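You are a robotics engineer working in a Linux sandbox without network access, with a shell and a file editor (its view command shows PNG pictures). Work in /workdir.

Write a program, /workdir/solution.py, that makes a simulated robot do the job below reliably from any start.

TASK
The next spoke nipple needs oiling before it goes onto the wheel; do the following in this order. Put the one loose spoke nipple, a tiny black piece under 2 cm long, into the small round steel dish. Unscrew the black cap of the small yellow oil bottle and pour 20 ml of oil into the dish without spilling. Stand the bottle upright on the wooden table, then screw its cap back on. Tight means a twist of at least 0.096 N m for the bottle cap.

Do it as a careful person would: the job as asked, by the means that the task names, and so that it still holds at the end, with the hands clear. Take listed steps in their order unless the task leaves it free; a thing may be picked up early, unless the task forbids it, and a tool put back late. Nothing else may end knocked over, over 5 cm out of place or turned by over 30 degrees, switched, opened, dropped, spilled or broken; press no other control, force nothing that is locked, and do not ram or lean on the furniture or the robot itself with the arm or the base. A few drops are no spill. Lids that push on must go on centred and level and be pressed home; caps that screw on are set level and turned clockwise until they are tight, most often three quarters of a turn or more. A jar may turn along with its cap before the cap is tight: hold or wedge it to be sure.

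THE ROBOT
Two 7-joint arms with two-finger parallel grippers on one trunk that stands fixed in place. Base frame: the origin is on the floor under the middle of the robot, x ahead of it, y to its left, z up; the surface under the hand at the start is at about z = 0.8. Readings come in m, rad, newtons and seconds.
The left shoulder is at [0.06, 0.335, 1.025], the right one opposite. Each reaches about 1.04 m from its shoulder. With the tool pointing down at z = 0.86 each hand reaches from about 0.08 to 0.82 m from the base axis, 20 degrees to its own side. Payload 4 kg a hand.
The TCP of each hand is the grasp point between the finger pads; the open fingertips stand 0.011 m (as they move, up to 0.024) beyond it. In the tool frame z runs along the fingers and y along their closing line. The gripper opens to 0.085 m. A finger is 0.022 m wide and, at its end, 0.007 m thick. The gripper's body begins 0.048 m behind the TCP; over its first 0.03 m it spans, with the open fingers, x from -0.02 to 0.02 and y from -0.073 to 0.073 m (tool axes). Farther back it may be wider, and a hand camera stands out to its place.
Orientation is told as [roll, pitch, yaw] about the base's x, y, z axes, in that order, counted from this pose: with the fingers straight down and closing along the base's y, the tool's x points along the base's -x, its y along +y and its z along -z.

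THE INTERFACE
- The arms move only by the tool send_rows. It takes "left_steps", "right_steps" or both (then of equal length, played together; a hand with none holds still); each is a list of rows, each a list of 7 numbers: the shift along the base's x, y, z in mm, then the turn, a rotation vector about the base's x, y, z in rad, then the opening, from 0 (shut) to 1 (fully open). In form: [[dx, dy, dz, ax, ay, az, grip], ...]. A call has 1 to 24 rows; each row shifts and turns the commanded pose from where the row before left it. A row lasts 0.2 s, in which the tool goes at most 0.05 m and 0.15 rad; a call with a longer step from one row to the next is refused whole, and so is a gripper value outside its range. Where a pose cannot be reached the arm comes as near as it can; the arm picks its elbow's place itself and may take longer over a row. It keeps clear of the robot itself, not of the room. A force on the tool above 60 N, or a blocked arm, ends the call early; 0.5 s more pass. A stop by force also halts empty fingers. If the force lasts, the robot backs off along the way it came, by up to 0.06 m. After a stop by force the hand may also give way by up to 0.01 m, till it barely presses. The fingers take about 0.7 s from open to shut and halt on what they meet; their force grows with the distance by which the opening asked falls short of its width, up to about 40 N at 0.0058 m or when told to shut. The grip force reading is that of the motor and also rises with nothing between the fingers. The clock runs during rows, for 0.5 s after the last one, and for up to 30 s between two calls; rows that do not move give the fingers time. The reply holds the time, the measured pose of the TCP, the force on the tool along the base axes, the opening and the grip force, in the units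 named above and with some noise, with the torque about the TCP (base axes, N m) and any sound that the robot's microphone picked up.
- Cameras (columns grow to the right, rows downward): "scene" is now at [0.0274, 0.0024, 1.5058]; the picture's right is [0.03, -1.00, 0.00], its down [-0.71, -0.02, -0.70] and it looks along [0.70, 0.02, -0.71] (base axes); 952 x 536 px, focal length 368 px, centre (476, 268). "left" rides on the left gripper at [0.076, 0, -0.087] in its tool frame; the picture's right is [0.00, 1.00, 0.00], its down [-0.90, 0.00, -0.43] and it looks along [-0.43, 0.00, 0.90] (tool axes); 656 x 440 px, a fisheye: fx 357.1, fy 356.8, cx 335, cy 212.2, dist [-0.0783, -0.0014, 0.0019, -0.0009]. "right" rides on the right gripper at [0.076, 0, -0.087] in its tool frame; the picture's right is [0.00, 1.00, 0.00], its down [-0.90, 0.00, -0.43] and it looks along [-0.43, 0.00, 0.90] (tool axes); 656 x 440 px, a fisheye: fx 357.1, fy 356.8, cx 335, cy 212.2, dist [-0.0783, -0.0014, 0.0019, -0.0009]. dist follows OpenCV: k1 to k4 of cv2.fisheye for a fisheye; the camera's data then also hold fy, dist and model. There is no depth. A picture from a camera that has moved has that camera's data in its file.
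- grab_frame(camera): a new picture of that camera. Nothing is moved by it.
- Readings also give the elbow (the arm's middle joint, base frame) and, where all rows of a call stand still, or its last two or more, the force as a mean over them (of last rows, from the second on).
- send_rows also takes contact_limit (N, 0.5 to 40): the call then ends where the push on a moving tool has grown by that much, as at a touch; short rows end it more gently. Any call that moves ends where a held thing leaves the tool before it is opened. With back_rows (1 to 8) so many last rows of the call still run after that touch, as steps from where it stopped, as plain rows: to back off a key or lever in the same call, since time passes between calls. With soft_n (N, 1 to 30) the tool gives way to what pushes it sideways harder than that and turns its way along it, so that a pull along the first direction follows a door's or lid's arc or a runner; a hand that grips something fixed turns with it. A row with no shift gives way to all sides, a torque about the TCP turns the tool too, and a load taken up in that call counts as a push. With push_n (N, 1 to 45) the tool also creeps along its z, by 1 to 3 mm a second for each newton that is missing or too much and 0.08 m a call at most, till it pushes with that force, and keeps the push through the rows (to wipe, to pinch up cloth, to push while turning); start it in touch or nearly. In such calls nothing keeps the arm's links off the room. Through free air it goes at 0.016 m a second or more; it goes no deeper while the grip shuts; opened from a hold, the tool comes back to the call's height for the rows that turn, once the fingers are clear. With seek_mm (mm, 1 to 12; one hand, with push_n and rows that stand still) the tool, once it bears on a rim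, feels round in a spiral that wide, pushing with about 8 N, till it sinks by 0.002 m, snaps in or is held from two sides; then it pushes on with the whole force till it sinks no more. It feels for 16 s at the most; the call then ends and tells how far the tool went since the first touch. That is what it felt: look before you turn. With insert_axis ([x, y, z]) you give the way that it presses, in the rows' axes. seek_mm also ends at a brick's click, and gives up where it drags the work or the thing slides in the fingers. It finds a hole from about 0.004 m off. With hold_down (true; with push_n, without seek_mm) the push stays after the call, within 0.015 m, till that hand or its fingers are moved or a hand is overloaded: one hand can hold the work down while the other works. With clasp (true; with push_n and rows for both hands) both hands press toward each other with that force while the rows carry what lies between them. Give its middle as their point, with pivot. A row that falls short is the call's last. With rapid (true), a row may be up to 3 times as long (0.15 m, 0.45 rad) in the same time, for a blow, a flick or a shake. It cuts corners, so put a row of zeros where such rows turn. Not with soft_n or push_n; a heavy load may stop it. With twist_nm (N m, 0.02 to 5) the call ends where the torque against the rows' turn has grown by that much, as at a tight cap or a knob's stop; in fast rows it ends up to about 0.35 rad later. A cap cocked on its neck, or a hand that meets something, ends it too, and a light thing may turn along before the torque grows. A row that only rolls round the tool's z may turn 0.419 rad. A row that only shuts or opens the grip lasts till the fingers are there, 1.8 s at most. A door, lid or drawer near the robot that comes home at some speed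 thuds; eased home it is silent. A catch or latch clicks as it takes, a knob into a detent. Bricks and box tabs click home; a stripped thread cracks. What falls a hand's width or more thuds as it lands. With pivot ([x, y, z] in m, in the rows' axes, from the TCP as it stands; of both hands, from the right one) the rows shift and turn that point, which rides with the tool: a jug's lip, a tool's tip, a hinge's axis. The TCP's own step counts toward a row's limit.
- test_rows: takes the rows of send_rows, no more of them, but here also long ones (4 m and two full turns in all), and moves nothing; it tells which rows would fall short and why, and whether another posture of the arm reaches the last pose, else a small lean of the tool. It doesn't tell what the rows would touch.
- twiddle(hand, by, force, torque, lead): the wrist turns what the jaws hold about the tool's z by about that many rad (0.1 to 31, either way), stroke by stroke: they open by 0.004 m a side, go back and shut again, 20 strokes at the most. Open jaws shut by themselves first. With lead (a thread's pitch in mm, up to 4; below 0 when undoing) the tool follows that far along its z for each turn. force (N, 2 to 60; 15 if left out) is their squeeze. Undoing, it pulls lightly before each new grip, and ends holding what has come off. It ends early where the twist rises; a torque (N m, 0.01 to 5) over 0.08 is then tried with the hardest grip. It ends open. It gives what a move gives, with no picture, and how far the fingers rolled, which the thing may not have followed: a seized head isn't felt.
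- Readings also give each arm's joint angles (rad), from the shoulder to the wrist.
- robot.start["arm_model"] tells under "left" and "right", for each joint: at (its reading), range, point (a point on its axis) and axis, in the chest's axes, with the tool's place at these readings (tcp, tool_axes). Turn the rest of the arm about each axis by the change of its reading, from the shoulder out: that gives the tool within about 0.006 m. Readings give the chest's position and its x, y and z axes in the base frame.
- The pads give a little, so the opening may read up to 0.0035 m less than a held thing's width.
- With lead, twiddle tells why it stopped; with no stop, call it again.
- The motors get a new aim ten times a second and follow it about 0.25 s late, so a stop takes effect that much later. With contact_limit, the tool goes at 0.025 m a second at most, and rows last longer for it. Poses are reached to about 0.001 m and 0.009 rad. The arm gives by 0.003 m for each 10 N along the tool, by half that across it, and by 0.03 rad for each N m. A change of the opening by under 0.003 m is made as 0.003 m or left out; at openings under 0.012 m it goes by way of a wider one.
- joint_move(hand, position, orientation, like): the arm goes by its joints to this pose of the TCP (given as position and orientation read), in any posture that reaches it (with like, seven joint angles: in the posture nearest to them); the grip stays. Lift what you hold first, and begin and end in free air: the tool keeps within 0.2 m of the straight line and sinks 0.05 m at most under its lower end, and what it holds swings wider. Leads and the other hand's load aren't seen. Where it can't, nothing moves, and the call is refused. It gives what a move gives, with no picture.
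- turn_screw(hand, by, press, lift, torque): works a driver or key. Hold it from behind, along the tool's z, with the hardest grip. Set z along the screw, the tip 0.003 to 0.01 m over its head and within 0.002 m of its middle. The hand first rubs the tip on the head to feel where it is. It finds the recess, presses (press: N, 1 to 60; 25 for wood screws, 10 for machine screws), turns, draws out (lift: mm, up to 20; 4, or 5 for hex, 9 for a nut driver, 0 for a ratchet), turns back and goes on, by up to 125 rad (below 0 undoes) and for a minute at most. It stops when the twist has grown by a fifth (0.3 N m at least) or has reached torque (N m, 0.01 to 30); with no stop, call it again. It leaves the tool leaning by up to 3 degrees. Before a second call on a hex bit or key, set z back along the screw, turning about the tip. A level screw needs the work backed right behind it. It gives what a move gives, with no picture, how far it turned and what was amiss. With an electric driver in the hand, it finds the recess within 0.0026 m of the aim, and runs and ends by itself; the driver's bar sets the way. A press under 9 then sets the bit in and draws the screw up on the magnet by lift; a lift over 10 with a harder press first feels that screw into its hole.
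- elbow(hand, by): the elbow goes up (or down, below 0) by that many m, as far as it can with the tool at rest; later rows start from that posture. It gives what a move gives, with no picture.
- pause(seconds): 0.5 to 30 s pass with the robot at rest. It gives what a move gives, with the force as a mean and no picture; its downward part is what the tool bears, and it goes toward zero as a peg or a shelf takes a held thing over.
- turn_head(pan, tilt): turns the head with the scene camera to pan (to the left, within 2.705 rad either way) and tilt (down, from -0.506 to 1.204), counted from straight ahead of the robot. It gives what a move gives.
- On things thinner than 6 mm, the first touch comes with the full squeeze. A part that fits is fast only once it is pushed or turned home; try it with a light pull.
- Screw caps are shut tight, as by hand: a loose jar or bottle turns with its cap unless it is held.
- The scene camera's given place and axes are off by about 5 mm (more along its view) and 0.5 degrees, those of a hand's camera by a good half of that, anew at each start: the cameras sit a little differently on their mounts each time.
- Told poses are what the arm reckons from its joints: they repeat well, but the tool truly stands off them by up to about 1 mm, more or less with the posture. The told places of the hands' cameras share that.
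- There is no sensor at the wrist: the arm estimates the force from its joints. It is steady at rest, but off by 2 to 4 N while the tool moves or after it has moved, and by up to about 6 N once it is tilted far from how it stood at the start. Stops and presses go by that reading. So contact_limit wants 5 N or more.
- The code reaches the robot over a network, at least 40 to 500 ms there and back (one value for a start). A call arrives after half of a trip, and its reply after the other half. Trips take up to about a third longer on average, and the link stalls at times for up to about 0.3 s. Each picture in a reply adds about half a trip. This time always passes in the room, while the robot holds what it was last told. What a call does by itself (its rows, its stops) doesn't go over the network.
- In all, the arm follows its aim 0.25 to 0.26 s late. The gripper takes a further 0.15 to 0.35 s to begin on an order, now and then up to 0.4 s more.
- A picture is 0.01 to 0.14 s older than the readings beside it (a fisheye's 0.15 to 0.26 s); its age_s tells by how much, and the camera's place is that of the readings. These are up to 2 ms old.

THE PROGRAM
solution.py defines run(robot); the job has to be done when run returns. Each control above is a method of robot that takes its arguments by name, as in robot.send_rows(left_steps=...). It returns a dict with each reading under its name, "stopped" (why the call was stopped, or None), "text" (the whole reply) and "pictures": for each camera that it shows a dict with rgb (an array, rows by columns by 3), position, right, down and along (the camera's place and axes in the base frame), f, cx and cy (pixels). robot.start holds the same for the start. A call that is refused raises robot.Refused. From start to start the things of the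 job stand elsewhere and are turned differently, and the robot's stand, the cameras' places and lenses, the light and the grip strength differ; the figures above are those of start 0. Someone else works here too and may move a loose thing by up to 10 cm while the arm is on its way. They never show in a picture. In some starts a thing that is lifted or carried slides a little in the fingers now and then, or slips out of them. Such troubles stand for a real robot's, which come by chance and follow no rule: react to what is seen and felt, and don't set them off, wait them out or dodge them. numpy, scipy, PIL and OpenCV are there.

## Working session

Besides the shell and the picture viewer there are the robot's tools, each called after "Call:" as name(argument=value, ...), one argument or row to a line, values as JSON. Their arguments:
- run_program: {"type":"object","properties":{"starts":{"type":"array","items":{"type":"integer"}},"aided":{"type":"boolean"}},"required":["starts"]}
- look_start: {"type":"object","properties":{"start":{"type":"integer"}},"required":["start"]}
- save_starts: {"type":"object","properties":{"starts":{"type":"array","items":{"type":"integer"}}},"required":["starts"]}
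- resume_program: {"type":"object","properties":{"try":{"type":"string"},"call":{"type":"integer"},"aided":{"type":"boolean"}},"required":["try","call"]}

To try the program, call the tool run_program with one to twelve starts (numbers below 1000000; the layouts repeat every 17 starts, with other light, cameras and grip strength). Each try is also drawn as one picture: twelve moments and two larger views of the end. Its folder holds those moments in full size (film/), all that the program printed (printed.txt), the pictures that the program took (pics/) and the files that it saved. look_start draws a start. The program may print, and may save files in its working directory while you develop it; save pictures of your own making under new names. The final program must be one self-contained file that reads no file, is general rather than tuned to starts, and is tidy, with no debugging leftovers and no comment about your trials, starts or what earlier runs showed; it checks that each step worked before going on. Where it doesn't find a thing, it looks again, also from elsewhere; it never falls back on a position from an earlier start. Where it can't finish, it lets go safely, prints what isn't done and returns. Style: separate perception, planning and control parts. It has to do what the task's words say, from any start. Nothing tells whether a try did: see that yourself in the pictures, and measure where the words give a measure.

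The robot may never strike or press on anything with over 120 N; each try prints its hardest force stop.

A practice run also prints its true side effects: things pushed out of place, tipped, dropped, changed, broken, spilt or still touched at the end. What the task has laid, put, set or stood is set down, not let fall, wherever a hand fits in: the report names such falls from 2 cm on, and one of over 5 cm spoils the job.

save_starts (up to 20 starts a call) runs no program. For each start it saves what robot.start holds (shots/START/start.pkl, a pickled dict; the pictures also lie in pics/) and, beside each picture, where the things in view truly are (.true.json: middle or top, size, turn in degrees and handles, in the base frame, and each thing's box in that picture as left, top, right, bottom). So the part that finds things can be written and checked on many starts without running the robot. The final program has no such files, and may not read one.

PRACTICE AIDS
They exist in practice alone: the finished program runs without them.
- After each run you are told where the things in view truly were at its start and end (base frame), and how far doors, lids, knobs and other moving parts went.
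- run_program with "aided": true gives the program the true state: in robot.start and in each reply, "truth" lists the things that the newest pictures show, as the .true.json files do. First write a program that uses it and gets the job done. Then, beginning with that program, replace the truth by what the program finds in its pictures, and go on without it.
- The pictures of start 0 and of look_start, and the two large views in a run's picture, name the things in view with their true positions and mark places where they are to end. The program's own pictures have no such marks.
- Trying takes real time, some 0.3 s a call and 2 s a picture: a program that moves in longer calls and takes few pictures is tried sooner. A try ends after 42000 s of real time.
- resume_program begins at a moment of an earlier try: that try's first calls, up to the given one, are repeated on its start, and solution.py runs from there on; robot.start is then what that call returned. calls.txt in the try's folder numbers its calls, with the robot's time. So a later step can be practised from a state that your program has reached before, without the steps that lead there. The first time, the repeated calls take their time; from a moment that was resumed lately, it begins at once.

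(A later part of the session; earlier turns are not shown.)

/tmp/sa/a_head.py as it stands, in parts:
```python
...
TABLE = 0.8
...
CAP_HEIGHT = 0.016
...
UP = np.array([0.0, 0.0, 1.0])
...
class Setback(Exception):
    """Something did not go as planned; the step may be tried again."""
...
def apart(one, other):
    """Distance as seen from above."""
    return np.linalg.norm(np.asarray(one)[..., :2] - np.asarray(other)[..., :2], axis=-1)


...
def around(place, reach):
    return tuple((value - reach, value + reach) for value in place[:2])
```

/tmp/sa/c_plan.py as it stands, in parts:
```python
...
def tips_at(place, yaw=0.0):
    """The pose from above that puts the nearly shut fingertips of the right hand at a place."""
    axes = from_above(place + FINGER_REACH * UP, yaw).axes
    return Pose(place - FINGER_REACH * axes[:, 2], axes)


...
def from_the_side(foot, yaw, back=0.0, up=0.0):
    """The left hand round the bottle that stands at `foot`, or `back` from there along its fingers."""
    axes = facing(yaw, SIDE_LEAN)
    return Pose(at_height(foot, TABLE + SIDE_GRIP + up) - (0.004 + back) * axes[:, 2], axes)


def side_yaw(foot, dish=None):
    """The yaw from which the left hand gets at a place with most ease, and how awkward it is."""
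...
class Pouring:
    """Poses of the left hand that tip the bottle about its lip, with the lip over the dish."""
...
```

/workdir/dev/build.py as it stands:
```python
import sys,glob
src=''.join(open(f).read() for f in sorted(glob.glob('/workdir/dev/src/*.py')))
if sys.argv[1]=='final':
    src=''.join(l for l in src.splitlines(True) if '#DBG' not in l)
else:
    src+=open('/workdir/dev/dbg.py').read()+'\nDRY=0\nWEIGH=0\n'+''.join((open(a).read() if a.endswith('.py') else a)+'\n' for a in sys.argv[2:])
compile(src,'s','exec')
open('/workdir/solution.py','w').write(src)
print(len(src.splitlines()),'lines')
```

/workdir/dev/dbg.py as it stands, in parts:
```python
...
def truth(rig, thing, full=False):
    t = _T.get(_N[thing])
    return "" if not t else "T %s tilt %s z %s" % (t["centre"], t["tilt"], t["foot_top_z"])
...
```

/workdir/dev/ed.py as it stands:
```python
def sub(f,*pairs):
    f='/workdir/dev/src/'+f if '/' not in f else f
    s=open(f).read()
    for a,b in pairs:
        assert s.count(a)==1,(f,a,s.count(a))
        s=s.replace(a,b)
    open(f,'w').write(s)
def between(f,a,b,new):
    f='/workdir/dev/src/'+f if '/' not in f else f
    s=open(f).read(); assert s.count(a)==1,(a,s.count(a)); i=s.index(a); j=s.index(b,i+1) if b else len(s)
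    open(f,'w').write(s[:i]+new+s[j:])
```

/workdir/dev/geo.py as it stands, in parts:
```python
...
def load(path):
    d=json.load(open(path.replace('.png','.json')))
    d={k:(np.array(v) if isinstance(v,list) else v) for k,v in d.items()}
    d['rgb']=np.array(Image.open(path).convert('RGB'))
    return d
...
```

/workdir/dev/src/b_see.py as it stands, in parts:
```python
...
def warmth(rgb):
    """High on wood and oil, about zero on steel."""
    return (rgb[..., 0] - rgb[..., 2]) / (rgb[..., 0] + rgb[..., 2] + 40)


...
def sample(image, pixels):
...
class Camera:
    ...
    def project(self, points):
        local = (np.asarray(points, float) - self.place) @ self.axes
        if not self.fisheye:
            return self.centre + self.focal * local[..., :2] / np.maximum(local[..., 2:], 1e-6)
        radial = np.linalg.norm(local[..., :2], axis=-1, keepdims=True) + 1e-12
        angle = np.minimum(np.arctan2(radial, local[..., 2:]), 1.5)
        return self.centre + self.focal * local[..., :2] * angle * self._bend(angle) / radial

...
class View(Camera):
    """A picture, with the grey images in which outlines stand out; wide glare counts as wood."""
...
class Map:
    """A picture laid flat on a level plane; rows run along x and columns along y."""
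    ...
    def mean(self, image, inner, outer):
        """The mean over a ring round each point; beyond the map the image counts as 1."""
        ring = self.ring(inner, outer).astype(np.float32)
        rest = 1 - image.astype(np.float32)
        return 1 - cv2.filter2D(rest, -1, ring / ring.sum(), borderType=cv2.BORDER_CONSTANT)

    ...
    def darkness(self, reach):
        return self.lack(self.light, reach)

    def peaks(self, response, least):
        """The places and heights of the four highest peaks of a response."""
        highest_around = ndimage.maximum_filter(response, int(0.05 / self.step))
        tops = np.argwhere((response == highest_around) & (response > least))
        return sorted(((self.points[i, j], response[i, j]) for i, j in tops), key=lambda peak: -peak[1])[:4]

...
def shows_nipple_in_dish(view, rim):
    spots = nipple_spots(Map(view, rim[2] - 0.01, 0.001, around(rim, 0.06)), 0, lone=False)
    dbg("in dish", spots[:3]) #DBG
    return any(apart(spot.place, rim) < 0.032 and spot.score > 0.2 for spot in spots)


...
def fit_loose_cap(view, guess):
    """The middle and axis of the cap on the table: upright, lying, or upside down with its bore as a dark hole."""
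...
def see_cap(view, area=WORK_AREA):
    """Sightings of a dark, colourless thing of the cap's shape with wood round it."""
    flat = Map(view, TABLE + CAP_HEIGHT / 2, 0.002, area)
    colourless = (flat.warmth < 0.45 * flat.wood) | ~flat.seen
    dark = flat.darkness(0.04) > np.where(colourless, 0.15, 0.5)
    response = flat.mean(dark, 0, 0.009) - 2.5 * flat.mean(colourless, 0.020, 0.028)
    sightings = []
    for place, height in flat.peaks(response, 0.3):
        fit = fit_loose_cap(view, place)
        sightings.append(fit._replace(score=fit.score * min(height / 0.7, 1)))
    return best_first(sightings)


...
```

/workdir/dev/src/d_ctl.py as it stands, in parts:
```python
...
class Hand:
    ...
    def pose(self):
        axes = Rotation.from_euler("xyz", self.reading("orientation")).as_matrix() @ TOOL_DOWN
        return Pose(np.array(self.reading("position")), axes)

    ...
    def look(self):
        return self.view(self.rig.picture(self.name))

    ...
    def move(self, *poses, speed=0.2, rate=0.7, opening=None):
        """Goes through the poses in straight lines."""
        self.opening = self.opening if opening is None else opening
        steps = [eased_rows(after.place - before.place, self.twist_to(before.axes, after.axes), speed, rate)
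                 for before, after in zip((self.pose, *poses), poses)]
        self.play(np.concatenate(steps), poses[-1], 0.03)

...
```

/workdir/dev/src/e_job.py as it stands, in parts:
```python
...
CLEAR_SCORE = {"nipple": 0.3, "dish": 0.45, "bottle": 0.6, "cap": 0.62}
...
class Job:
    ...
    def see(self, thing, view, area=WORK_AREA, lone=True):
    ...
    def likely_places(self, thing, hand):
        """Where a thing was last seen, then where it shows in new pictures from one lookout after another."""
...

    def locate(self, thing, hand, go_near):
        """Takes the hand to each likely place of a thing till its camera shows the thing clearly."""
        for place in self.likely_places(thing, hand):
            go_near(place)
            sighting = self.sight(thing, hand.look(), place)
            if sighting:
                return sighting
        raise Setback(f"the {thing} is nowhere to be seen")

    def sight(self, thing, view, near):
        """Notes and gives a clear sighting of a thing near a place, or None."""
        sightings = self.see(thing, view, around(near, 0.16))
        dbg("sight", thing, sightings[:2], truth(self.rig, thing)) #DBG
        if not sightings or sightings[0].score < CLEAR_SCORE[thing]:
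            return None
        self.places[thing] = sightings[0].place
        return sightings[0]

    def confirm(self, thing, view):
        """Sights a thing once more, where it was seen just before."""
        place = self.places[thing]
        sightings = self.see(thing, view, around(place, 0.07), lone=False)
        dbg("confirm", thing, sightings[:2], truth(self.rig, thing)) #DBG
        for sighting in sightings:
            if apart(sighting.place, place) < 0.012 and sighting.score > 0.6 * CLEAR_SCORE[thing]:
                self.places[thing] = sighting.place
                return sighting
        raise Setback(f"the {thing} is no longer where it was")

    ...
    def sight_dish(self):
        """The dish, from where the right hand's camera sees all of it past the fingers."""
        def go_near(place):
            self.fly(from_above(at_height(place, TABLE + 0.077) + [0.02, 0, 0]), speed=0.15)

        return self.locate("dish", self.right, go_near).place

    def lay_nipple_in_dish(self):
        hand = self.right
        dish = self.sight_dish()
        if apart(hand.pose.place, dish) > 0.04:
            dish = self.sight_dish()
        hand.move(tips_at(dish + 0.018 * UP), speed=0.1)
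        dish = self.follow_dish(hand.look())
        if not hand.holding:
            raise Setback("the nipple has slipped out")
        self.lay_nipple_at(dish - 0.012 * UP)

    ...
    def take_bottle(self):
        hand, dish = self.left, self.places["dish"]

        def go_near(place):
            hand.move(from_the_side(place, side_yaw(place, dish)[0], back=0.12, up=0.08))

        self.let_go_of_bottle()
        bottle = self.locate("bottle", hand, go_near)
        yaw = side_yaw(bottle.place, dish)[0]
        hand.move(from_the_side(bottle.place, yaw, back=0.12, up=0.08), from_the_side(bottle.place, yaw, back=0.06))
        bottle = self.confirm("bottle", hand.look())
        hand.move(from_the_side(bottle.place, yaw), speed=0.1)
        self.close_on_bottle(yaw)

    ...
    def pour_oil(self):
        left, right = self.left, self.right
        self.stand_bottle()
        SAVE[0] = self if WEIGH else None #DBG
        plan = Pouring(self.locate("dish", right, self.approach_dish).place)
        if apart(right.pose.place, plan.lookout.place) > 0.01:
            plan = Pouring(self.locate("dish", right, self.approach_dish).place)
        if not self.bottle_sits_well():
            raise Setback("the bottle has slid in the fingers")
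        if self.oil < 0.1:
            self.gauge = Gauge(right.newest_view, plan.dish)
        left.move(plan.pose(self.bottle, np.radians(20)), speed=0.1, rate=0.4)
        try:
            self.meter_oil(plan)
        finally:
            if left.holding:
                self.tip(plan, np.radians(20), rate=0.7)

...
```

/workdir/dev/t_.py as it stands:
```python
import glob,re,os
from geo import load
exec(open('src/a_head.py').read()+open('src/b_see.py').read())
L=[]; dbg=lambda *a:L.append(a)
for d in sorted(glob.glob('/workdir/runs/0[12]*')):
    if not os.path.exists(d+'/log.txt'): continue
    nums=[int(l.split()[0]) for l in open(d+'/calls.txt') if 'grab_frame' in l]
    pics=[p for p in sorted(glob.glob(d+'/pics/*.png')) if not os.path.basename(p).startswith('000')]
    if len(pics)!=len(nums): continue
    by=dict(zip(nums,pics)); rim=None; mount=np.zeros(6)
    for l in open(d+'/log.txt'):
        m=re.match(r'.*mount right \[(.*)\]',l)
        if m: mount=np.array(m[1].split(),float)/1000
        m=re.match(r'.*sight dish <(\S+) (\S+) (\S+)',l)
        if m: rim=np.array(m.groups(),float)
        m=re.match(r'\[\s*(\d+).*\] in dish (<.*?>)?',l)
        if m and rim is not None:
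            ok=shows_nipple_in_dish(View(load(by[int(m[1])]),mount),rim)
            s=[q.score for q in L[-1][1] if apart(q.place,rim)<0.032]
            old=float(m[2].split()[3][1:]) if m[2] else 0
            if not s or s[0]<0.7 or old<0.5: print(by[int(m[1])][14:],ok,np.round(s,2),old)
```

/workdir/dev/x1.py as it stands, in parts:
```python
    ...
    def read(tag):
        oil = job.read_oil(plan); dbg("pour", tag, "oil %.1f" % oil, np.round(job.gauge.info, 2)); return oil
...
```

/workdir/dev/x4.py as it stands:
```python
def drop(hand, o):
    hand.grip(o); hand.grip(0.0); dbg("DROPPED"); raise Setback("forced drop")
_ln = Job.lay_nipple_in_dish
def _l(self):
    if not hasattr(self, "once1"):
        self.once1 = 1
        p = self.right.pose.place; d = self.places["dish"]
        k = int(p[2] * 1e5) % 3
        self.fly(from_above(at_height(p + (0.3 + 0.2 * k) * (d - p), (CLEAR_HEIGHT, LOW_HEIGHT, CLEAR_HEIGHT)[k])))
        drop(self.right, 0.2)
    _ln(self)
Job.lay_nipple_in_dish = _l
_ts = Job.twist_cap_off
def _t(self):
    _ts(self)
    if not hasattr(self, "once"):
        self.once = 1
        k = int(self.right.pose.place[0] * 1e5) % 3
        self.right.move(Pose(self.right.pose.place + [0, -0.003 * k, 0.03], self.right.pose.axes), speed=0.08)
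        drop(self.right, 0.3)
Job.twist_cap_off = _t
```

```bash
cd /workdir/dev; sed -i "s/m\[2\].split()\[3\]\[1:\]/m[2].split()[3][1:].strip('>')/" t_.py; python3 t_.py
```

```text
010_start0/pics/028_right.png True [0.97] 0.09
010_start0/pics/031_right.png True [0.97] 0.09
010_start3/pics/032_right.png True [0.93] 0.17
026_start71/pics/026_right.png False [] 0.2
026_start72/pics/024_right.png False [] 0.25
026_start72/pics/059_right.png True [0.66] 0.67
026_start73/pics/022_right.png False [] 0.28
026_start73/pics/030_right.png False [] 0.13
026_start73/pics/043_right.png False [] 0.17
026_start73/pics/052_right.png False [] 0.12
026_start76/pics/024_right.png False [] 0.08
026_start77/pics/026_right.png False [] 0.25
026_start81/pics/025_right.png False [] 0.08
```

```bash
cd /workdir/dev; python3 build.py dev DRY=1 x4.py; awk 'length>120' src/*.py | grep -v DBG
```

```text
1654 lines
```

Call:
run_program(
  starts=[73,71],
  aided=true,
)

```text
start 73: the program ran to its end; ended at 634 s after 353 calls; force stops 0; side effects: none; picture: runs/027_start73/film.png
truly, at the start (base frame, m): nipple dish middle [0.407, -0.072, 0.811], turned -97.0 degrees; oil bottle middle [0.521, 0.261, 0.846], turned -54.0 degrees; lacing table top [0.69, -0.03, 0.8], turned -90.0 degrees; bottle cap middle [0.521, 0.261, 0.888], turned -54.0 degrees; spoke middle [0.598, 0.044, 0.802], turned 176.0 degrees; spoke middle [0.612, 0.034, 0.802], turned 4.0 degrees; spoke middle [0.626, 0.035, 0.802], turned 177.0 degrees; spoke middle [0.654, 0.047, 0.802], turned 5.0 degrees; spoke middle [0.639, 0.018, 0.802], turned 4.0 degrees; spoke middle [0.667, 0.029, 0.802], turned 4.0 degrees; spoke middle [0.681, 0.036, 0.802], turned 177.0 degrees; spoke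 middle [0.695, 0.028, 0.802], turned 177.0 degrees
truly, at the end (base frame, m): spoke nipple middle [0.493, -0.122, 0.803], turned -106.0 degrees; nipple dish middle [0.453, -0.149, 0.811], turned -95.0 degrees; oil bottle middle [0.45, 0.06, 0.846], turned -51.0 degrees; lacing table top [0.69, -0.03, 0.8], turned -90.0 degrees; bottle cap middle [0.454, -0.268, 0.809], turned 2.0 degrees; shop rag middle [0.675, 0.452, 0.801], its own corners [[0.571, 0.494, 0.801], [0.572, 0.494, 0.803], [0.771, 0.503, 0.802], [0.77, 0.505, 0.801]], 52% lying open; spoke key middle [0.683, -0.532, 0.804], turned 30.0 degrees; kitchen scale tare button middle [0.495, -0.724, 0.879], slid to -0.0 (shut 0.0, open 0.002)
truly, parts that move: kitchen scale tare button slides from 0 (shut) to 2 (open) mm: -0 at the start, -0 to -0 on the way, -0 at the end
Setback: forced drop.
Setback: forced drop.
Setback: the cap is nowhere to be seen.
Setback: the cap is nowhere to be seen.
Setback: the cap is nowhere to be seen.
Setback: the cap is nowhere to be seen.
Setback: the cap is nowhere to be seen.
Not done: screw the cap back on.

start 71: the program ran to its end; ended at 439 s after 205 calls; force stops 0; side effects: none; picture: runs/027_start71/film.png
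truly, at the start (base frame, m): spoke nipple middle [0.507, -0.171, 0.803], turned -91.0 degrees; nipple dish middle [0.324, -0.045, 0.811], turned 73.0 degrees; oil bottle middle [0.411, 0.347, 0.846], turned -133.0 degrees; lacing table top [0.64, 0.02, 0.8], turned -90.0 degrees; bottle cap middle [0.411, 0.347, 0.888], turned -133.0 degrees; shop rag middle [0.625, 0.502, 0.801], its own corners [[0.521, 0.544, 0.801], [0.522, 0.544, 0.803], [0.721, 0.553, 0.802], [0.72, 0.555, 0.801]], 52% lying open; spoke middle [0.548, 0.094, 0.802], turned 176.0 degrees; spoke middle [0.562, 0.084, 0.802], turned 4.0 degrees; spoke middle [0.576, 0.085, 0.802], turned 177.0 degrees; spoke middle [0.589, 0.068, 0.802], turned 4.0 degrees; spoke middle [0.604, 0.097, 0.802], turned 5.0 degrees; spoke middle [0.617, 0.079, 0.802], turned 4.0 degrees; spoke middle [0.631, 0.086, 0.802], turned 177.0 degrees; spoke middle [0.645, 0.078, 0.802], turned 177.0 degrees; rim tape middle [0.78, 0.56, 0.816], turned -90.0 degrees; spoke middle [0.66, 0.072, 0.802], turned 178.0 degrees
truly, at the end (base frame, m): spoke nipple middle [0.322, -0.044, 0.815], turned 171.0 degrees; nipple dish middle [0.324, -0.045, 0.811], turned 73.0 degrees; oil bottle middle [0.36, 0.2, 0.846], turned -134.0 degrees; lacing table top [0.64, 0.02, 0.8], turned -90.0 degrees; bottle cap middle [0.36, 0.2, 0.889], turned 39.0 degrees; shop rag middle [0.625, 0.502, 0.801], its own corners [[0.521, 0.544, 0.801], [0.522, 0.544, 0.803], [0.721, 0.553, 0.802], [0.72, 0.555, 0.801]], 52% lying open; spoke key middle [0.633, -0.482, 0.804], turned 30.0 degrees; kitchen scale tare button middle [0.445, -0.674, 0.879], slid to -0.0 (shut 0.0, open 0.002); spoke middle [0.548, 0.094, 0.801], turned 179.0 degrees
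truly, parts that move: kitchen scale tare button slides from 0 (shut) to 2 (open) mm: -0 at the start, -0 to -0 on the way, -0 at the end
Setback: forced drop.
Setback: forced drop.
Done, with about 0 ml of oil in the dish.
```

```bash
cd /workdir; cut -c1-230 runs/027_start73/log.txt | head -90
```

```text
[  0   0.0] mount left [-1.0257  0.4331 -2.7713 -0.4812  0.1263  0.7278] 0.9300
[  0   0.0] mount right [ 0.9281  1.8598 -6.448  -0.8698  0.1418  0.6425] 1.0000
[  0   0.0] STEP get_ready
[  1   3.2] posture left [-0.25  0.14 -0.    1.59  0.    1.41  2.59] [0.4197 0.4203 1.0799]
[  2   5.5] posture right [-0.08  0.12 -0.09  1.62  0.01  1.4   2.63] [ 0.4195 -0.3306  1.0799]
[  2   5.5] STEP put_nipple_in_dish
[  4   8.8] sight nipple <0.5585 -0.2212 0.8030 s1.00 h173> <0.6398 -0.1172 0.8030 s0.17 h90> T [0.557, -0.221, 0.803] tilt 83 z [0.797, 0.808]
[  6  11.1] confirm nipple <0.5587 -0.2210 0.8030 s0.97 h171> <0.5791 -0.2451 0.8030 s0.28 h45> T [0.557, -0.221, 0.803] tilt 83 z [0.797, 0.808]
[  9  16.4] send_rows right [ 0.5584 -0.2205  0.824 ] w 0.0235 q7 2.6900 stopped in row 6 (right hand): TOUCH
[ 14  24.4] send_rows right [ 0.4524 -0.1155  0.9595] w 0.0168 q7 2.5340 heard: thud
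[ 15  25.7] DROPPED
[ 15  25.7] SETBACK forced drop
[ 15  25.7] STEP put_nipple_in_dish
[ 17  27.7] sight dish <0.4389 -0.1245 0.8205 s0.87 hU> T [0.453, -0.149, 0.811] tilt 0 z [0.8, 0.821]
[ 17  27.7] in dish <0.4571 -0.1407 0.8105 s0.24 h59>
[ 17  27.7] STEP unscrew_cap
[ 21  36.1] sight bottle <0.5221 0.2599 0.7998 s0.96 hU> T [0.521, 0.261, 0.846] tilt 0 z [0.8, 0.893]
[ 23  38.9] confirm bottle <0.5220 0.2598 0.7990 s0.97 hU> T [0.521, 0.261, 0.846] tilt 0 z [0.8, 0.893]
[ 25  41.3] close on <0.5219 0.2607 0.7991 s0.98 hU> T [0.521, 0.261, 0.846] tilt 0 z [0.8, 0.893]
[ 30  47.1] seated 0.0972
[ 30  47.1] spot [0.46 0.13 0.8 ]
[ 33  51.5] held bottle [-41.0324  -0.7248  16.3953] [ 0.964   0.0019 -0.2658] 0.8600 T centre [ 4.5 -0.4  3.2] tilt 0
[ 35  55.8] send_rows left [0.4591 0.1353 0.8434] w 0.0371 q7 2.9430 stopped in row 7 (left hand): TOUCH
[ 37  57.4] close on <0.4601 0.1307 0.7991 s0.98 hU> T [0.459, 0.131, 0.846] tilt 0 z [0.8, 0.893]
[ 43  66.0] neck <0.4609 0.1309 0.8000 s0.83 hU> left says [0.461  0.1306 0.7994] T [0.46, 0.131, 0.847] tilt 0 z [0.8, 0.893]
[ 47 106.2] twiddle right [0.4612 0.1314 0.9146] w 0.0171 q7 2.7140 fingers rolled: -6.981 | strokes: 3 | stopped: it has come off its thread and is still held
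[ 49 109.2] send_rows right [0.4609 0.1283 0.9443] w 0.0255 q7 2.7300 heard: thud
[ 50 110.5] DROPPED
[ 50 110.5] SETBACK forced drop
[ 50 110.5] STEP unscrew_cap
[ 50 110.5] spot [0.4608 0.1302 0.8   ]
[ 53 114.1] STEP pour_oil
[ 59 127.0] sight dish <0.4530 -0.1497 0.8201 s0.82 hU> <0.5328 -0.2457 0.8203 s0.12 hU> T [0.453, -0.149, 0.811] tilt 0 z [0.8, 0.821]
[ 64 134.2] sight dish <0.4533 -0.1498 0.8204 s0.82 hU> <0.5461 -0.2694 0.8203 s0.10 hU> T [0.453, -0.149, 0.811] tilt 0 z [0.8, 0.821]
[ 65 134.2] held bottle [-40.6067  -1.1124  15.3237] [ 0.9632  0.0033 -0.2689] 0.8700 T centre [ 4.4 -0.4  2.6] tilt 0
[ 68 139.6] follow dish <0.4533 -0.1497 0.8202 s0.74 hU>
[ 69 139.6] held bottle [-42.5548  -1.2079  16.514 ] [ 0.967   0.006  -0.2549] 0.8200 T centre [ 4.1 -0.2  3. ] tilt 48
[ 70 142.2] STEP stand_bottle
[ 70 142.2] spot [0.4608 0.1302 0.8   ]
[ 74 148.4] held bottle [-42.1885  -1.0413  16.2691] [ 0.967   0.003  -0.2547] 0.8900 T centre [4.7 0.1 2.6] tilt 1
[ 76 153.0] send_rows left [0.46   0.1351 0.8427] w 0.0371 q7 2.5240 stopped in row 8 (left hand): TOUCH
[ 78 154.4] close on <0.4607 0.1312 0.7989 s0.85 hU> T [0.46, 0.132, 0.846] tilt 0 z [0.8, 0.893]
[ 80 156.6] STEP screw_cap_on
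[ 85 167.6] posture left [-0.26  0.14 -0.01  1.59  0.    1.4   2.59] [0.4197 0.42   1.0798]
[ 87 170.9] posture right [-0.08  0.12 -0.09  1.62  0.01  1.4   2.63] [ 0.42   -0.3305  1.0804]
[ 89 173.1] sight cap <0.5919 -0.1362 0.8074 s0.43 h89> <0.5921 -0.1361 0.8073 s0.43 h89> T [0.505, 0.181, 0.809] tilt 90 z [0.798, 0.82]
[ 94 180.8] sight cap <0.5060 0.1810 0.8078 s0.97 h173> <0.6179 0.0809 0.8083 s0.44 hU> T [0.505, 0.181, 0.809] tilt 90 z [0.798, 0.82]
[ 97 189.1] sight bottle <0.4611 0.1309 0.7999 s0.79 hU> T [0.46, 0.132, 0.846] tilt 0 z [0.8, 0.893]
[ 99 191.9] confirm bottle <0.4608 0.1307 0.7990 s0.79 hU> T [0.46, 0.132, 0.846] tilt 0 z [0.8, 0.893]
[101 194.6] close on <0.4607 0.1314 0.7989 s0.84 hU> T [0.46, 0.132, 0.846] tilt 0 z [0.8, 0.893]
[103 197.7] spot [0.45 0.06 0.8 ]
[106 201.6] held bottle [-40.8504  -1.0895  14.5055] [ 0.9624  0.0011 -0.2717] 0.9300 T centre [3.8 0.1 1.5] tilt 0
[108 205.8] send_rows left [0.4494 0.063  0.8438] w 0.0371 q7 3.0070 stopped in row 7 (left hand): TOUCH
[110 207.4] close on <0.4502 0.0599 0.7990 s0.85 hU> T [0.449, 0.06, 0.846] tilt 0 z [0.8, 0.893]
[119 226.1] confirm cap <0.5061 0.1810 0.8077 s0.92 h172> <0.5060 0.1810 0.8078 s0.85 h172> T [0.505, 0.181, 0.809] tilt 90 z [0.798, 0.82]
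[122 232.6] send_rows right [0.5011 0.182  0.8229] w 0.0365 q7 2.0770 stopped in row 7 (right hand): TOUCH
[130 250.4] send_rows right [ 0.4497 -0.275   0.8221] w 0.0177 q7 2.7590 stopped in row 8 (right hand): TOUCH
[134 258.0] sight cap <0.5474 -0.1513 0.8077 s0.42 h0> <0.5478 -0.1512 0.8075 s0.42 h0> T [0.447, -0.267, 0.808] tilt 180 z [0.8, 0.816]
[139 262.7] sight cap <0.5471 -0.1678 0.8069 s0.42 h178> <0.5472 -0.1678 0.8069 s0.42 h178> T [0.447, -0.267, 0.808] tilt 180 z [0.8, 0.816]
[141 265.7] sight cap <0.6470 -0.2667 0.8077 s0.43 h179> <0.6471 -0.2666 0.8076 s0.43 h179> T [0.447, -0.267, 0.808] tilt 180 z [0.8, 0.816]
[146 274.4] sight cap <0.5466 -0.3885 0.8077 s0.43 h178> <0.5467 -0.3886 0.8075 s0.43 h178> T [0.447, -0.267, 0.808] tilt 180 z [0.8, 0.816]
[148 277.5] sight cap <0.7103 -0.2433 0.8076 s0.42 h179> <0.7105 -0.2432 0.8074 s0.42 h179> T [0.447, -0.267, 0.808] tilt 180 z [0.8, 0.816]
[153 286.6] sight cap <0.5480 -0.1674 0.8076 s0.43 h179> <0.5481 -0.1674 0.8075 s0.43 h179> T [0.447, -0.267, 0.808] tilt 180 z [0.8, 0.816]
[155 289.7] sight cap <0.6580 -0.2646 0.8074 s0.42 h178> <0.6556 -0.2668 0.8071 s0.42 h94> T [0.447, -0.267, 0.808] tilt 180 z [0.8, 0.816]
[160 296.8] sight cap <0.5467 -0.3889 0.8074 s0.40 h178> <0.5468 -0.3890 0.8073 s0.40 h178> T [0.447, -0.267, 0.808] tilt 180 z [0.8, 0.816]
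[162 302.3] sight cap <0.2629 0.4203 0.8080 s0.30 h131> <0.2578 0.4225 0.8081 s0.23 h52> T [0.447, -0.267, 0.808] tilt 180 z [0.8, 0.816]
[167 313.6] sight cap <0.6828 -0.1070 0.8076 s0.45 h179> <0.6829 -0.1069 0.8075 s0.45 h179> T [0.447, -0.267, 0.808] tilt 180 z [0.8, 0.816]
[169 317.3] sight cap <0.5480 -0.1660 0.8078 s0.43 h0> <0.5483 -0.1659 0.8075 s0.43 h0> T [0.447, -0.267, 0.808] tilt 180 z [0.8, 0.816]
[169 317.3] SETBACK the cap is nowhere to be seen
[169 317.3] STEP screw_cap_on
[170 319.3] posture left [-0.29  0.14 -0.05  1.59  0.01  1.4   2.58] [0.4198 0.4197 1.0803]
[172 323.6] posture right [-0.08  0.12 -0.09  1.62  0.01  1.4   2.64] [ 0.4201 -0.33    1.08  ]
[174 325.6] sight cap <0.5469 -0.1513 0.8077 s0.43 h178> <0.5475 -0.3720 0.8077 s0.42 h178> T [0.447, -0.267, 0.808] tilt 180 z [0.8, 0.816]
[179 330.2] sight cap <0.5469 -0.1678 0.8077 s0.43 h178> <0.5470 -0.1677 0.8076 s0.43 h178> T [0.447, -0.267, 0.808] tilt 180 z [0.8, 0.816]
[181 333.9] sight cap <0.6454 -0.2651 0.8076 s0.42 h177> <0.6456 -0.2652 0.8073 s0.40 h177> T [0.447, -0.267, 0.808] tilt 180 z [0.8, 0.816]
[186 341.5] sight cap <0.5448 -0.1671 0.8076 s0.43 h178> <0.5450 -0.1671 0.8075 s0.43 h178> T [0.447, -0.267, 0.808] tilt 180 z [0.8, 0.816]
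[188 345.0] sight cap <0.7044 -0.2413 0.8076 s0.45 h89> <0.7046 -0.2413 0.8075 s0.45 h88> T [0.447, -0.267, 0.808] tilt 180 z [0.8, 0.816]
[193 354.1] sight cap <0.6598 -0.2641 0.8076 s0.42 h178> <0.6599 -0.2641 0.8075 s0.40 h178> T [0.447, -0.267, 0.808] tilt 180 z [0.8, 0.816]
[195 357.2] sight cap <0.5464 -0.1671 0.8077 s0.43 h0> <0.5466 -0.1670 0.8076 s0.42 h0> T [0.447, -0.267, 0.808] tilt 180 z [0.8, 0.816]
[200 365.7] sight cap <0.5475 -0.1678 0.8076 s0.43 h178> <0.5477 -0.1677 0.8075 s0.42 h178> T [0.447, -0.267, 0.808] tilt 180 z [0.8, 0.816]
[202 369.9] sight cap <0.4204 -0.0430 0.8077 s0.43 h178> <0.4179 0.1793 0.8075 s0.43 h88> T [0.447, -0.267, 0.808] tilt 180 z [0.8, 0.816]
[207 380.1] sight cap <0.6822 -0.1068 0.8076 s0.45 h179> <0.6817 -0.3285 0.8077 s0.43 h178> T [0.447, -0.267, 0.808] tilt 180 z [0.8, 0.816]
[209 383.8] sight cap <0.5431 -0.1662 0.8075 s0.45 h88> <0.5434 -0.1662 0.8074 s0.43 h87> T [0.447, -0.267, 0.808] tilt 180 z [0.8, 0.816]
[209 383.8] SETBACK the cap is nowhere to be seen
[209 383.8] STEP screw_cap_on
[210 385.8] posture left [-0.29  0.14 -0.05  1.59  0.01  1.4   2.58] [0.42   0.4199 1.0801]
[212 390.4] posture right [-0.08  0.12 -0.08  1.62  0.01  1.4   2.64] [ 0.4203 -0.33    1.0802]
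[214 392.5] sight cap <0.5456 -0.3726 0.8077 s0.42 h179> <0.5458 -0.3728 0.8075 s0.42 h179> T [0.447, -0.267, 0.808] tilt 180 z [0.8, 0.816]
[219 397.3] sight cap <0.5481 -0.3881 0.8076 s0.42 h178> <0.5483 -0.3883 0.8074 s0.40 h178> T [0.447, -0.267, 0.808] tilt 180 z [0.8, 0.816]
[221 400.5] sight cap <0.6450 -0.2675 0.8077 s0.43 h179> <0.6452 -0.2674 0.8075 s0.43 h179> T [0.447, -0.267, 0.808] tilt 180 z [0.8, 0.816]
```

View /workdir/runs/027_start73/film.png

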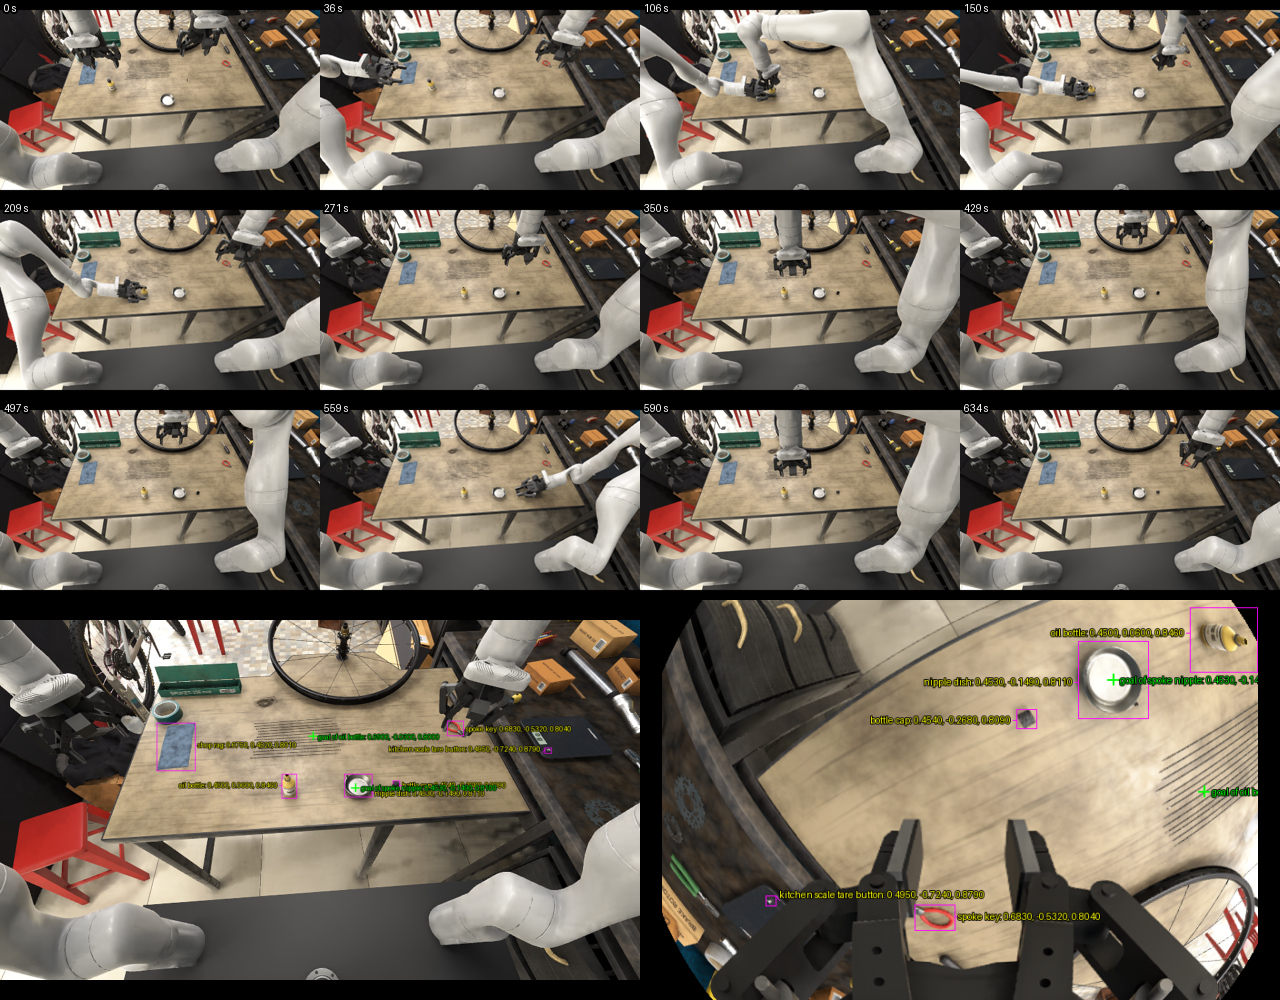

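```bash
cd /workdir/dev; cat > t_.py <<'E'
import glob,sys,os
from geo import load
from PIL import Image
exec(open('/workdir/dev/src/a_head.py').read()+open('/workdir/dev/src/b_see.py').read())
dbg=lambda *a:None
d='/workdir/runs/027_start73'
nums=[int(l.split()[0]) for l in open(d+'/calls.txt') if 'grab_frame' in l]
pics=[p for p in sorted(glob.glob(d+'/pics/*.png')) if not os.path.basename(p).startswith('000')]
by=dict(zip(nums,pics)); print(by[17],by[134])
T=np.array([0.447,-0.267,0.808])
v=View(load(by[134]))
flat = Map(v, TABLE + CAP_HEIGHT / 2, 0.002,around(T,0.16))
colourless = (flat.warmth < 0.45 * flat.wood) | ~flat.seen
dark = flat.darkness(0.04) > np.where(colourless, 0.15, 0.5)
response = flat.mean(dark, 0, 0.009) - 2.5 * flat.mean(colourless, 0.020, 0.028)
i=np.unravel_index(apart(flat.points,T).argmin(),dark.shape); print(response[i[0]-4:i[0]+5,i[1]-4:i[1]+5].max(), flat.wood, flat.warmth[i], [(p,round(float(h),2)) for p,h in flat.peaks(response,0.3)], fit_loose_cap(v,T))
rgb=sample(v.rgb,v.project(flat.points))
g=lambda a:np.dstack([np.clip(a*255,0,255)]*3)
im=Image.new('RGB',(1312,880))
im.paste(Image.open(by[17]),(0,0)); im.paste(Image.open(by[134]),(656,0))
im.paste(Image.fromarray(np.hstack([rgb,g(0.5*colourless+0.5*dark),g(response)])[::-1,::-1].astype(np.uint8)).resize((1312,437)),(0,440)); im.save('/tmp/a.png')
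E
python3 t_.py
```

```text
/workdir/runs/027_start73/pics/021_right.png /workdir/runs/027_start73/pics/160_right.png
0.8550725 0.22393815 0.11684289 [(array([ 0.551, -0.371,  0.808]), 1.0), (array([ 0.553, -0.371,  0.808]), 1.0), (array([ 0.555, -0.371,  0.808]), 1.0), (array([ 0.567, -0.155,  0.808]), 1.0)] Sighting(place=array([ 0.4466463 , -0.2684974 ,  0.80774097]), score=0.9027777777777778, axis=array([-0., -0., -1.]))
```

View /tmp/a.png

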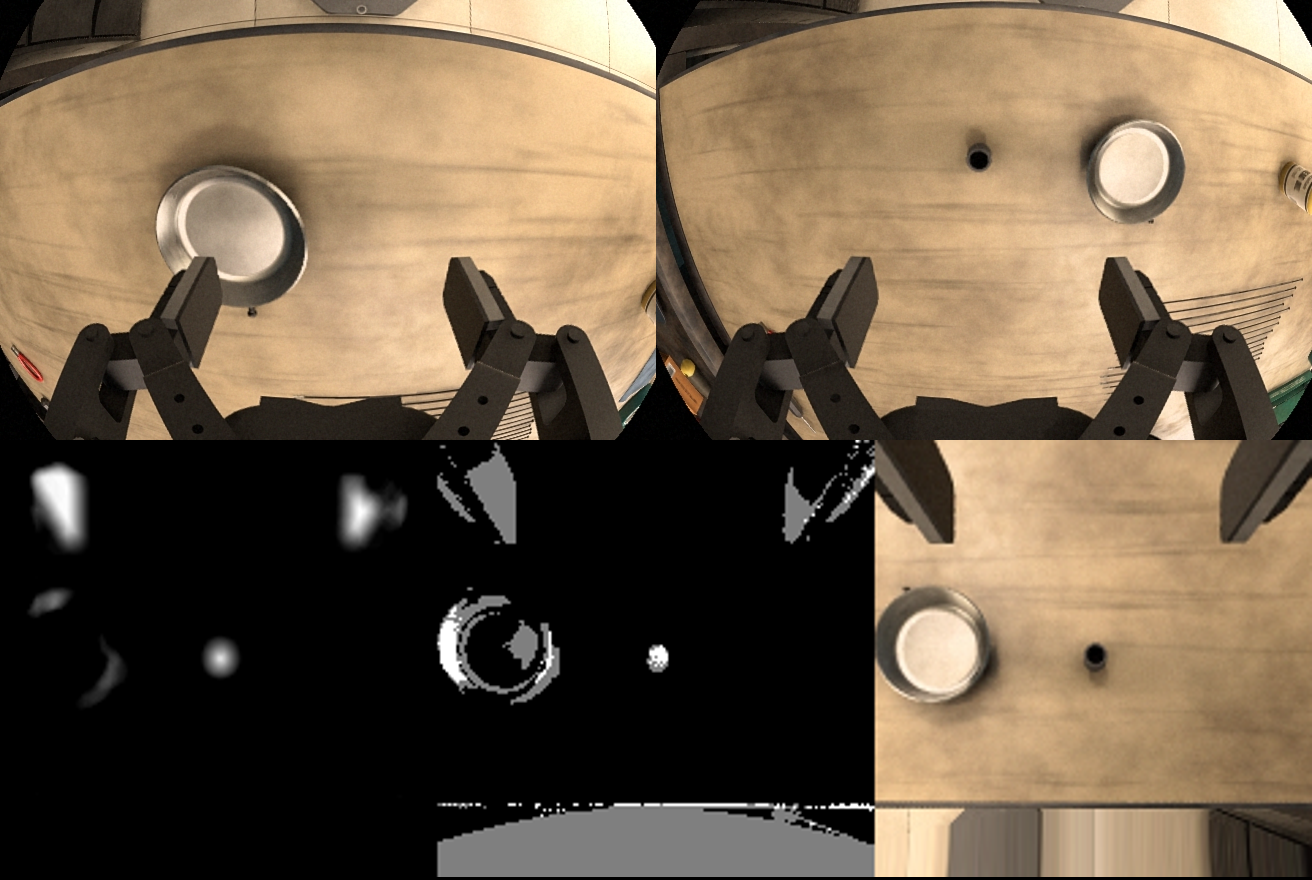

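```bash
cd /workdir/dev; python3 - <<'E'
from ed import *
sub('b_see.py',('2.5 * flat.mean(colourless, 0.020, 0.028)','2.5 * flat.mean(colourless | dark, 0.020, 0.028)'),
('flat.peaks(response, 0.3)','flat.peaks(ndimage.gaussian_filter(response, 0.7), 0.3)'),
('spot.score > 0.2 for','spot.score > 0.42 for'))
between('e_job.py','    def locate(','    def confirm(','''    def locate(self, thing, hand, go_near):
        """Takes the hand to each likely place of a thing till its camera shows the thing clearly, and just there."""
        for place in self.likely_places(thing, hand):
            for _ in range(4):
                go_near(place)
                sightings = self.see(thing, hand.look(), around(place, 0.16))
                dbg("sight", thing, sightings[:2], truth(self.rig, thing)) #DBG
                if not sightings or sightings[0].score < CLEAR_SCORE[thing]:
                    break
                self.places[thing] = sightings[0].place
                if apart(place, sightings[0].place) < 0.01:
                    return sightings[0]
                place = sightings[0].place
        raise Setback(f"the {thing} is nowhere to be seen")

''')
sub('e_job.py',('''        dish = self.sight_dish()
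        if apart(hand.pose.place, dish) > 0.04:
            dish = self.sight_dish()
        hand.move(tips_at(dish + 0.018 * UP), speed=0.1)
''','''        hand.move(tips_at(self.sight_dish() + 0.018 * UP), speed=0.1)
'''),
('''        if apart(right.pose.place, plan.lookout.place) > 0.01:
            plan = Pouring(self.locate("dish", right, self.approach_dish).place)
''',''),
('''        yaw = side_yaw(bottle.place, dish)[0]
        hand.move(from_the_side(bottle.place, yaw, back=0.12, up=0.08), from_the_side(bottle.place, yaw, back=0.06))
''','''        yaw = side_yaw(bottle.place, dish)[0]
        hand.move(from_the_side(bottle.place, yaw, back=0.06))
'''))
E
grep -n "self.sight(" src/*.py; python3 tb.py src cap 0.6 | grep -v -E "True (0\.[6-9]|1\.00)" | head -40
```

```text
sight 184 true [0.   0.11 0.78 0.93 0.97] false [0.21 0.39 0.42 0.43 0.73] err [1.1 1.9 7.5]
    021_start40/pics/197_right.png True 0.57 0.00 2.1
    021_start40/pics/253_right.png True 0.50 0.00 1.3
    026_start71/pics/123_right.png True 0.00 0.00 nan
    026_start71/pics/164_right.png True 0.00 0.00 nan
    026_start71/pics/178_right.png True 0.00 0.00 nan
    026_start71/pics/194_right.png True 0.00 0.00 nan
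    026_start71/pics/208_right.png True 0.00 0.00 nan
    027_start71/pics/136_right.png True 0.00 0.00 nan
    027_start73/pics/182_right.png True 0.45 0.00 0.5
    027_start73/pics/222_right.png True 0.00 0.00 nan
    027_start73/pics/311_right.png False 0.00 0.73 nan
    027_start73/pics/357_right.png True 0.00 0.00 nan
far 136 true [0.   0.   0.   0.85 0.96] false [0.37 0.47 0.5  0.53 1.  ] err [ 8.7 14.3 14.8]
    021_start40/pics/113_left.png True 0.00 0.39 nan
    021_start40/pics/119_left.png False 0.00 0.36 nan
    021_start40/pics/123_left.png False 0.00 0.45 nan
    021_start40/pics/127_left.png False 0.00 0.41 nan
    026_start71/pics/125_right.png True 0.00 0.16 nan
    026_start71/pics/166_right.png True 0.00 0.20 nan
    026_start71/pics/180_right.png True 0.00 0.20 nan
    026_start71/pics/196_right.png True 0.00 0.20 nan
    026_start71/pics/210_right.png True 0.00 0.20 nan
    026_start76/pics/119_scene.png True 0.00 1.00 nan
    026_start77/pics/151_left.png True 0.00 0.35 nan
    026_start77/pics/155_left.png True 0.18 0.37 13.9
    026_start77/pics/158_left.png False 0.00 0.50 nan
    026_start77/pics/163_left.png False 0.00 0.37 nan
    027_start71/pics/137_left.png True 0.56 0.17 3.6
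    027_start71/pics/138_right.png True 0.00 0.26 nan
    027_start73/pics/111_right.png False 0.00 0.48 nan
    027_start73/pics/120_left.png True 0.55 0.32 1.6
    027_start73/pics/122_left.png False 0.00 0.36 nan
    027_start73/pics/128_left.png False 0.00 0.39 nan
    027_start73/pics/132_left.png False 0.00 0.36 nan
    027_start73/pics/184_right.png False 0.00 0.48 nan
    027_start73/pics/226_right.png True 0.00 0.48 nan
    027_start73/pics/266_right.png True 0.00 0.48 nan
    027_start73/pics/306_right.png False 0.00 0.50 nan
    027_start73/pics/368_right.png True 0.00 0.48 nan
```

```bash
cd /workdir/dev; R=../runs/027_start73/pics; python3 mont.py $R/311_right.png $R/222_right.png $R/182_right.png $R/357_right.png -c 2; python3 - <<'E'
from geo import load
exec(open('/workdir/dev/src/a_head.py').read()+open('/workdir/dev/src/b_see.py').read())
v=View(load('../runs/027_start73/pics/311_right.png'))
for s in see_cap(v,around(np.array([0.447,-0.267]),0.16)): print(s, v.project(s.place))
E
```

```text
Sighting(place=array([ 0.48685344, -0.14657342,  0.80824658]), score=0.7333333333333333, axis=array([-0.08121002,  0.99669701,  0.        ])) [ 50.99600256 327.55643181]
Sighting(place=array([ 0.40986992, -0.13317781,  0.80793747]), score=np.float32(0.34819558), axis=array([0.45135477, 0.89234459, 0.        ])) [ 34.80119414 287.27508146]
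```

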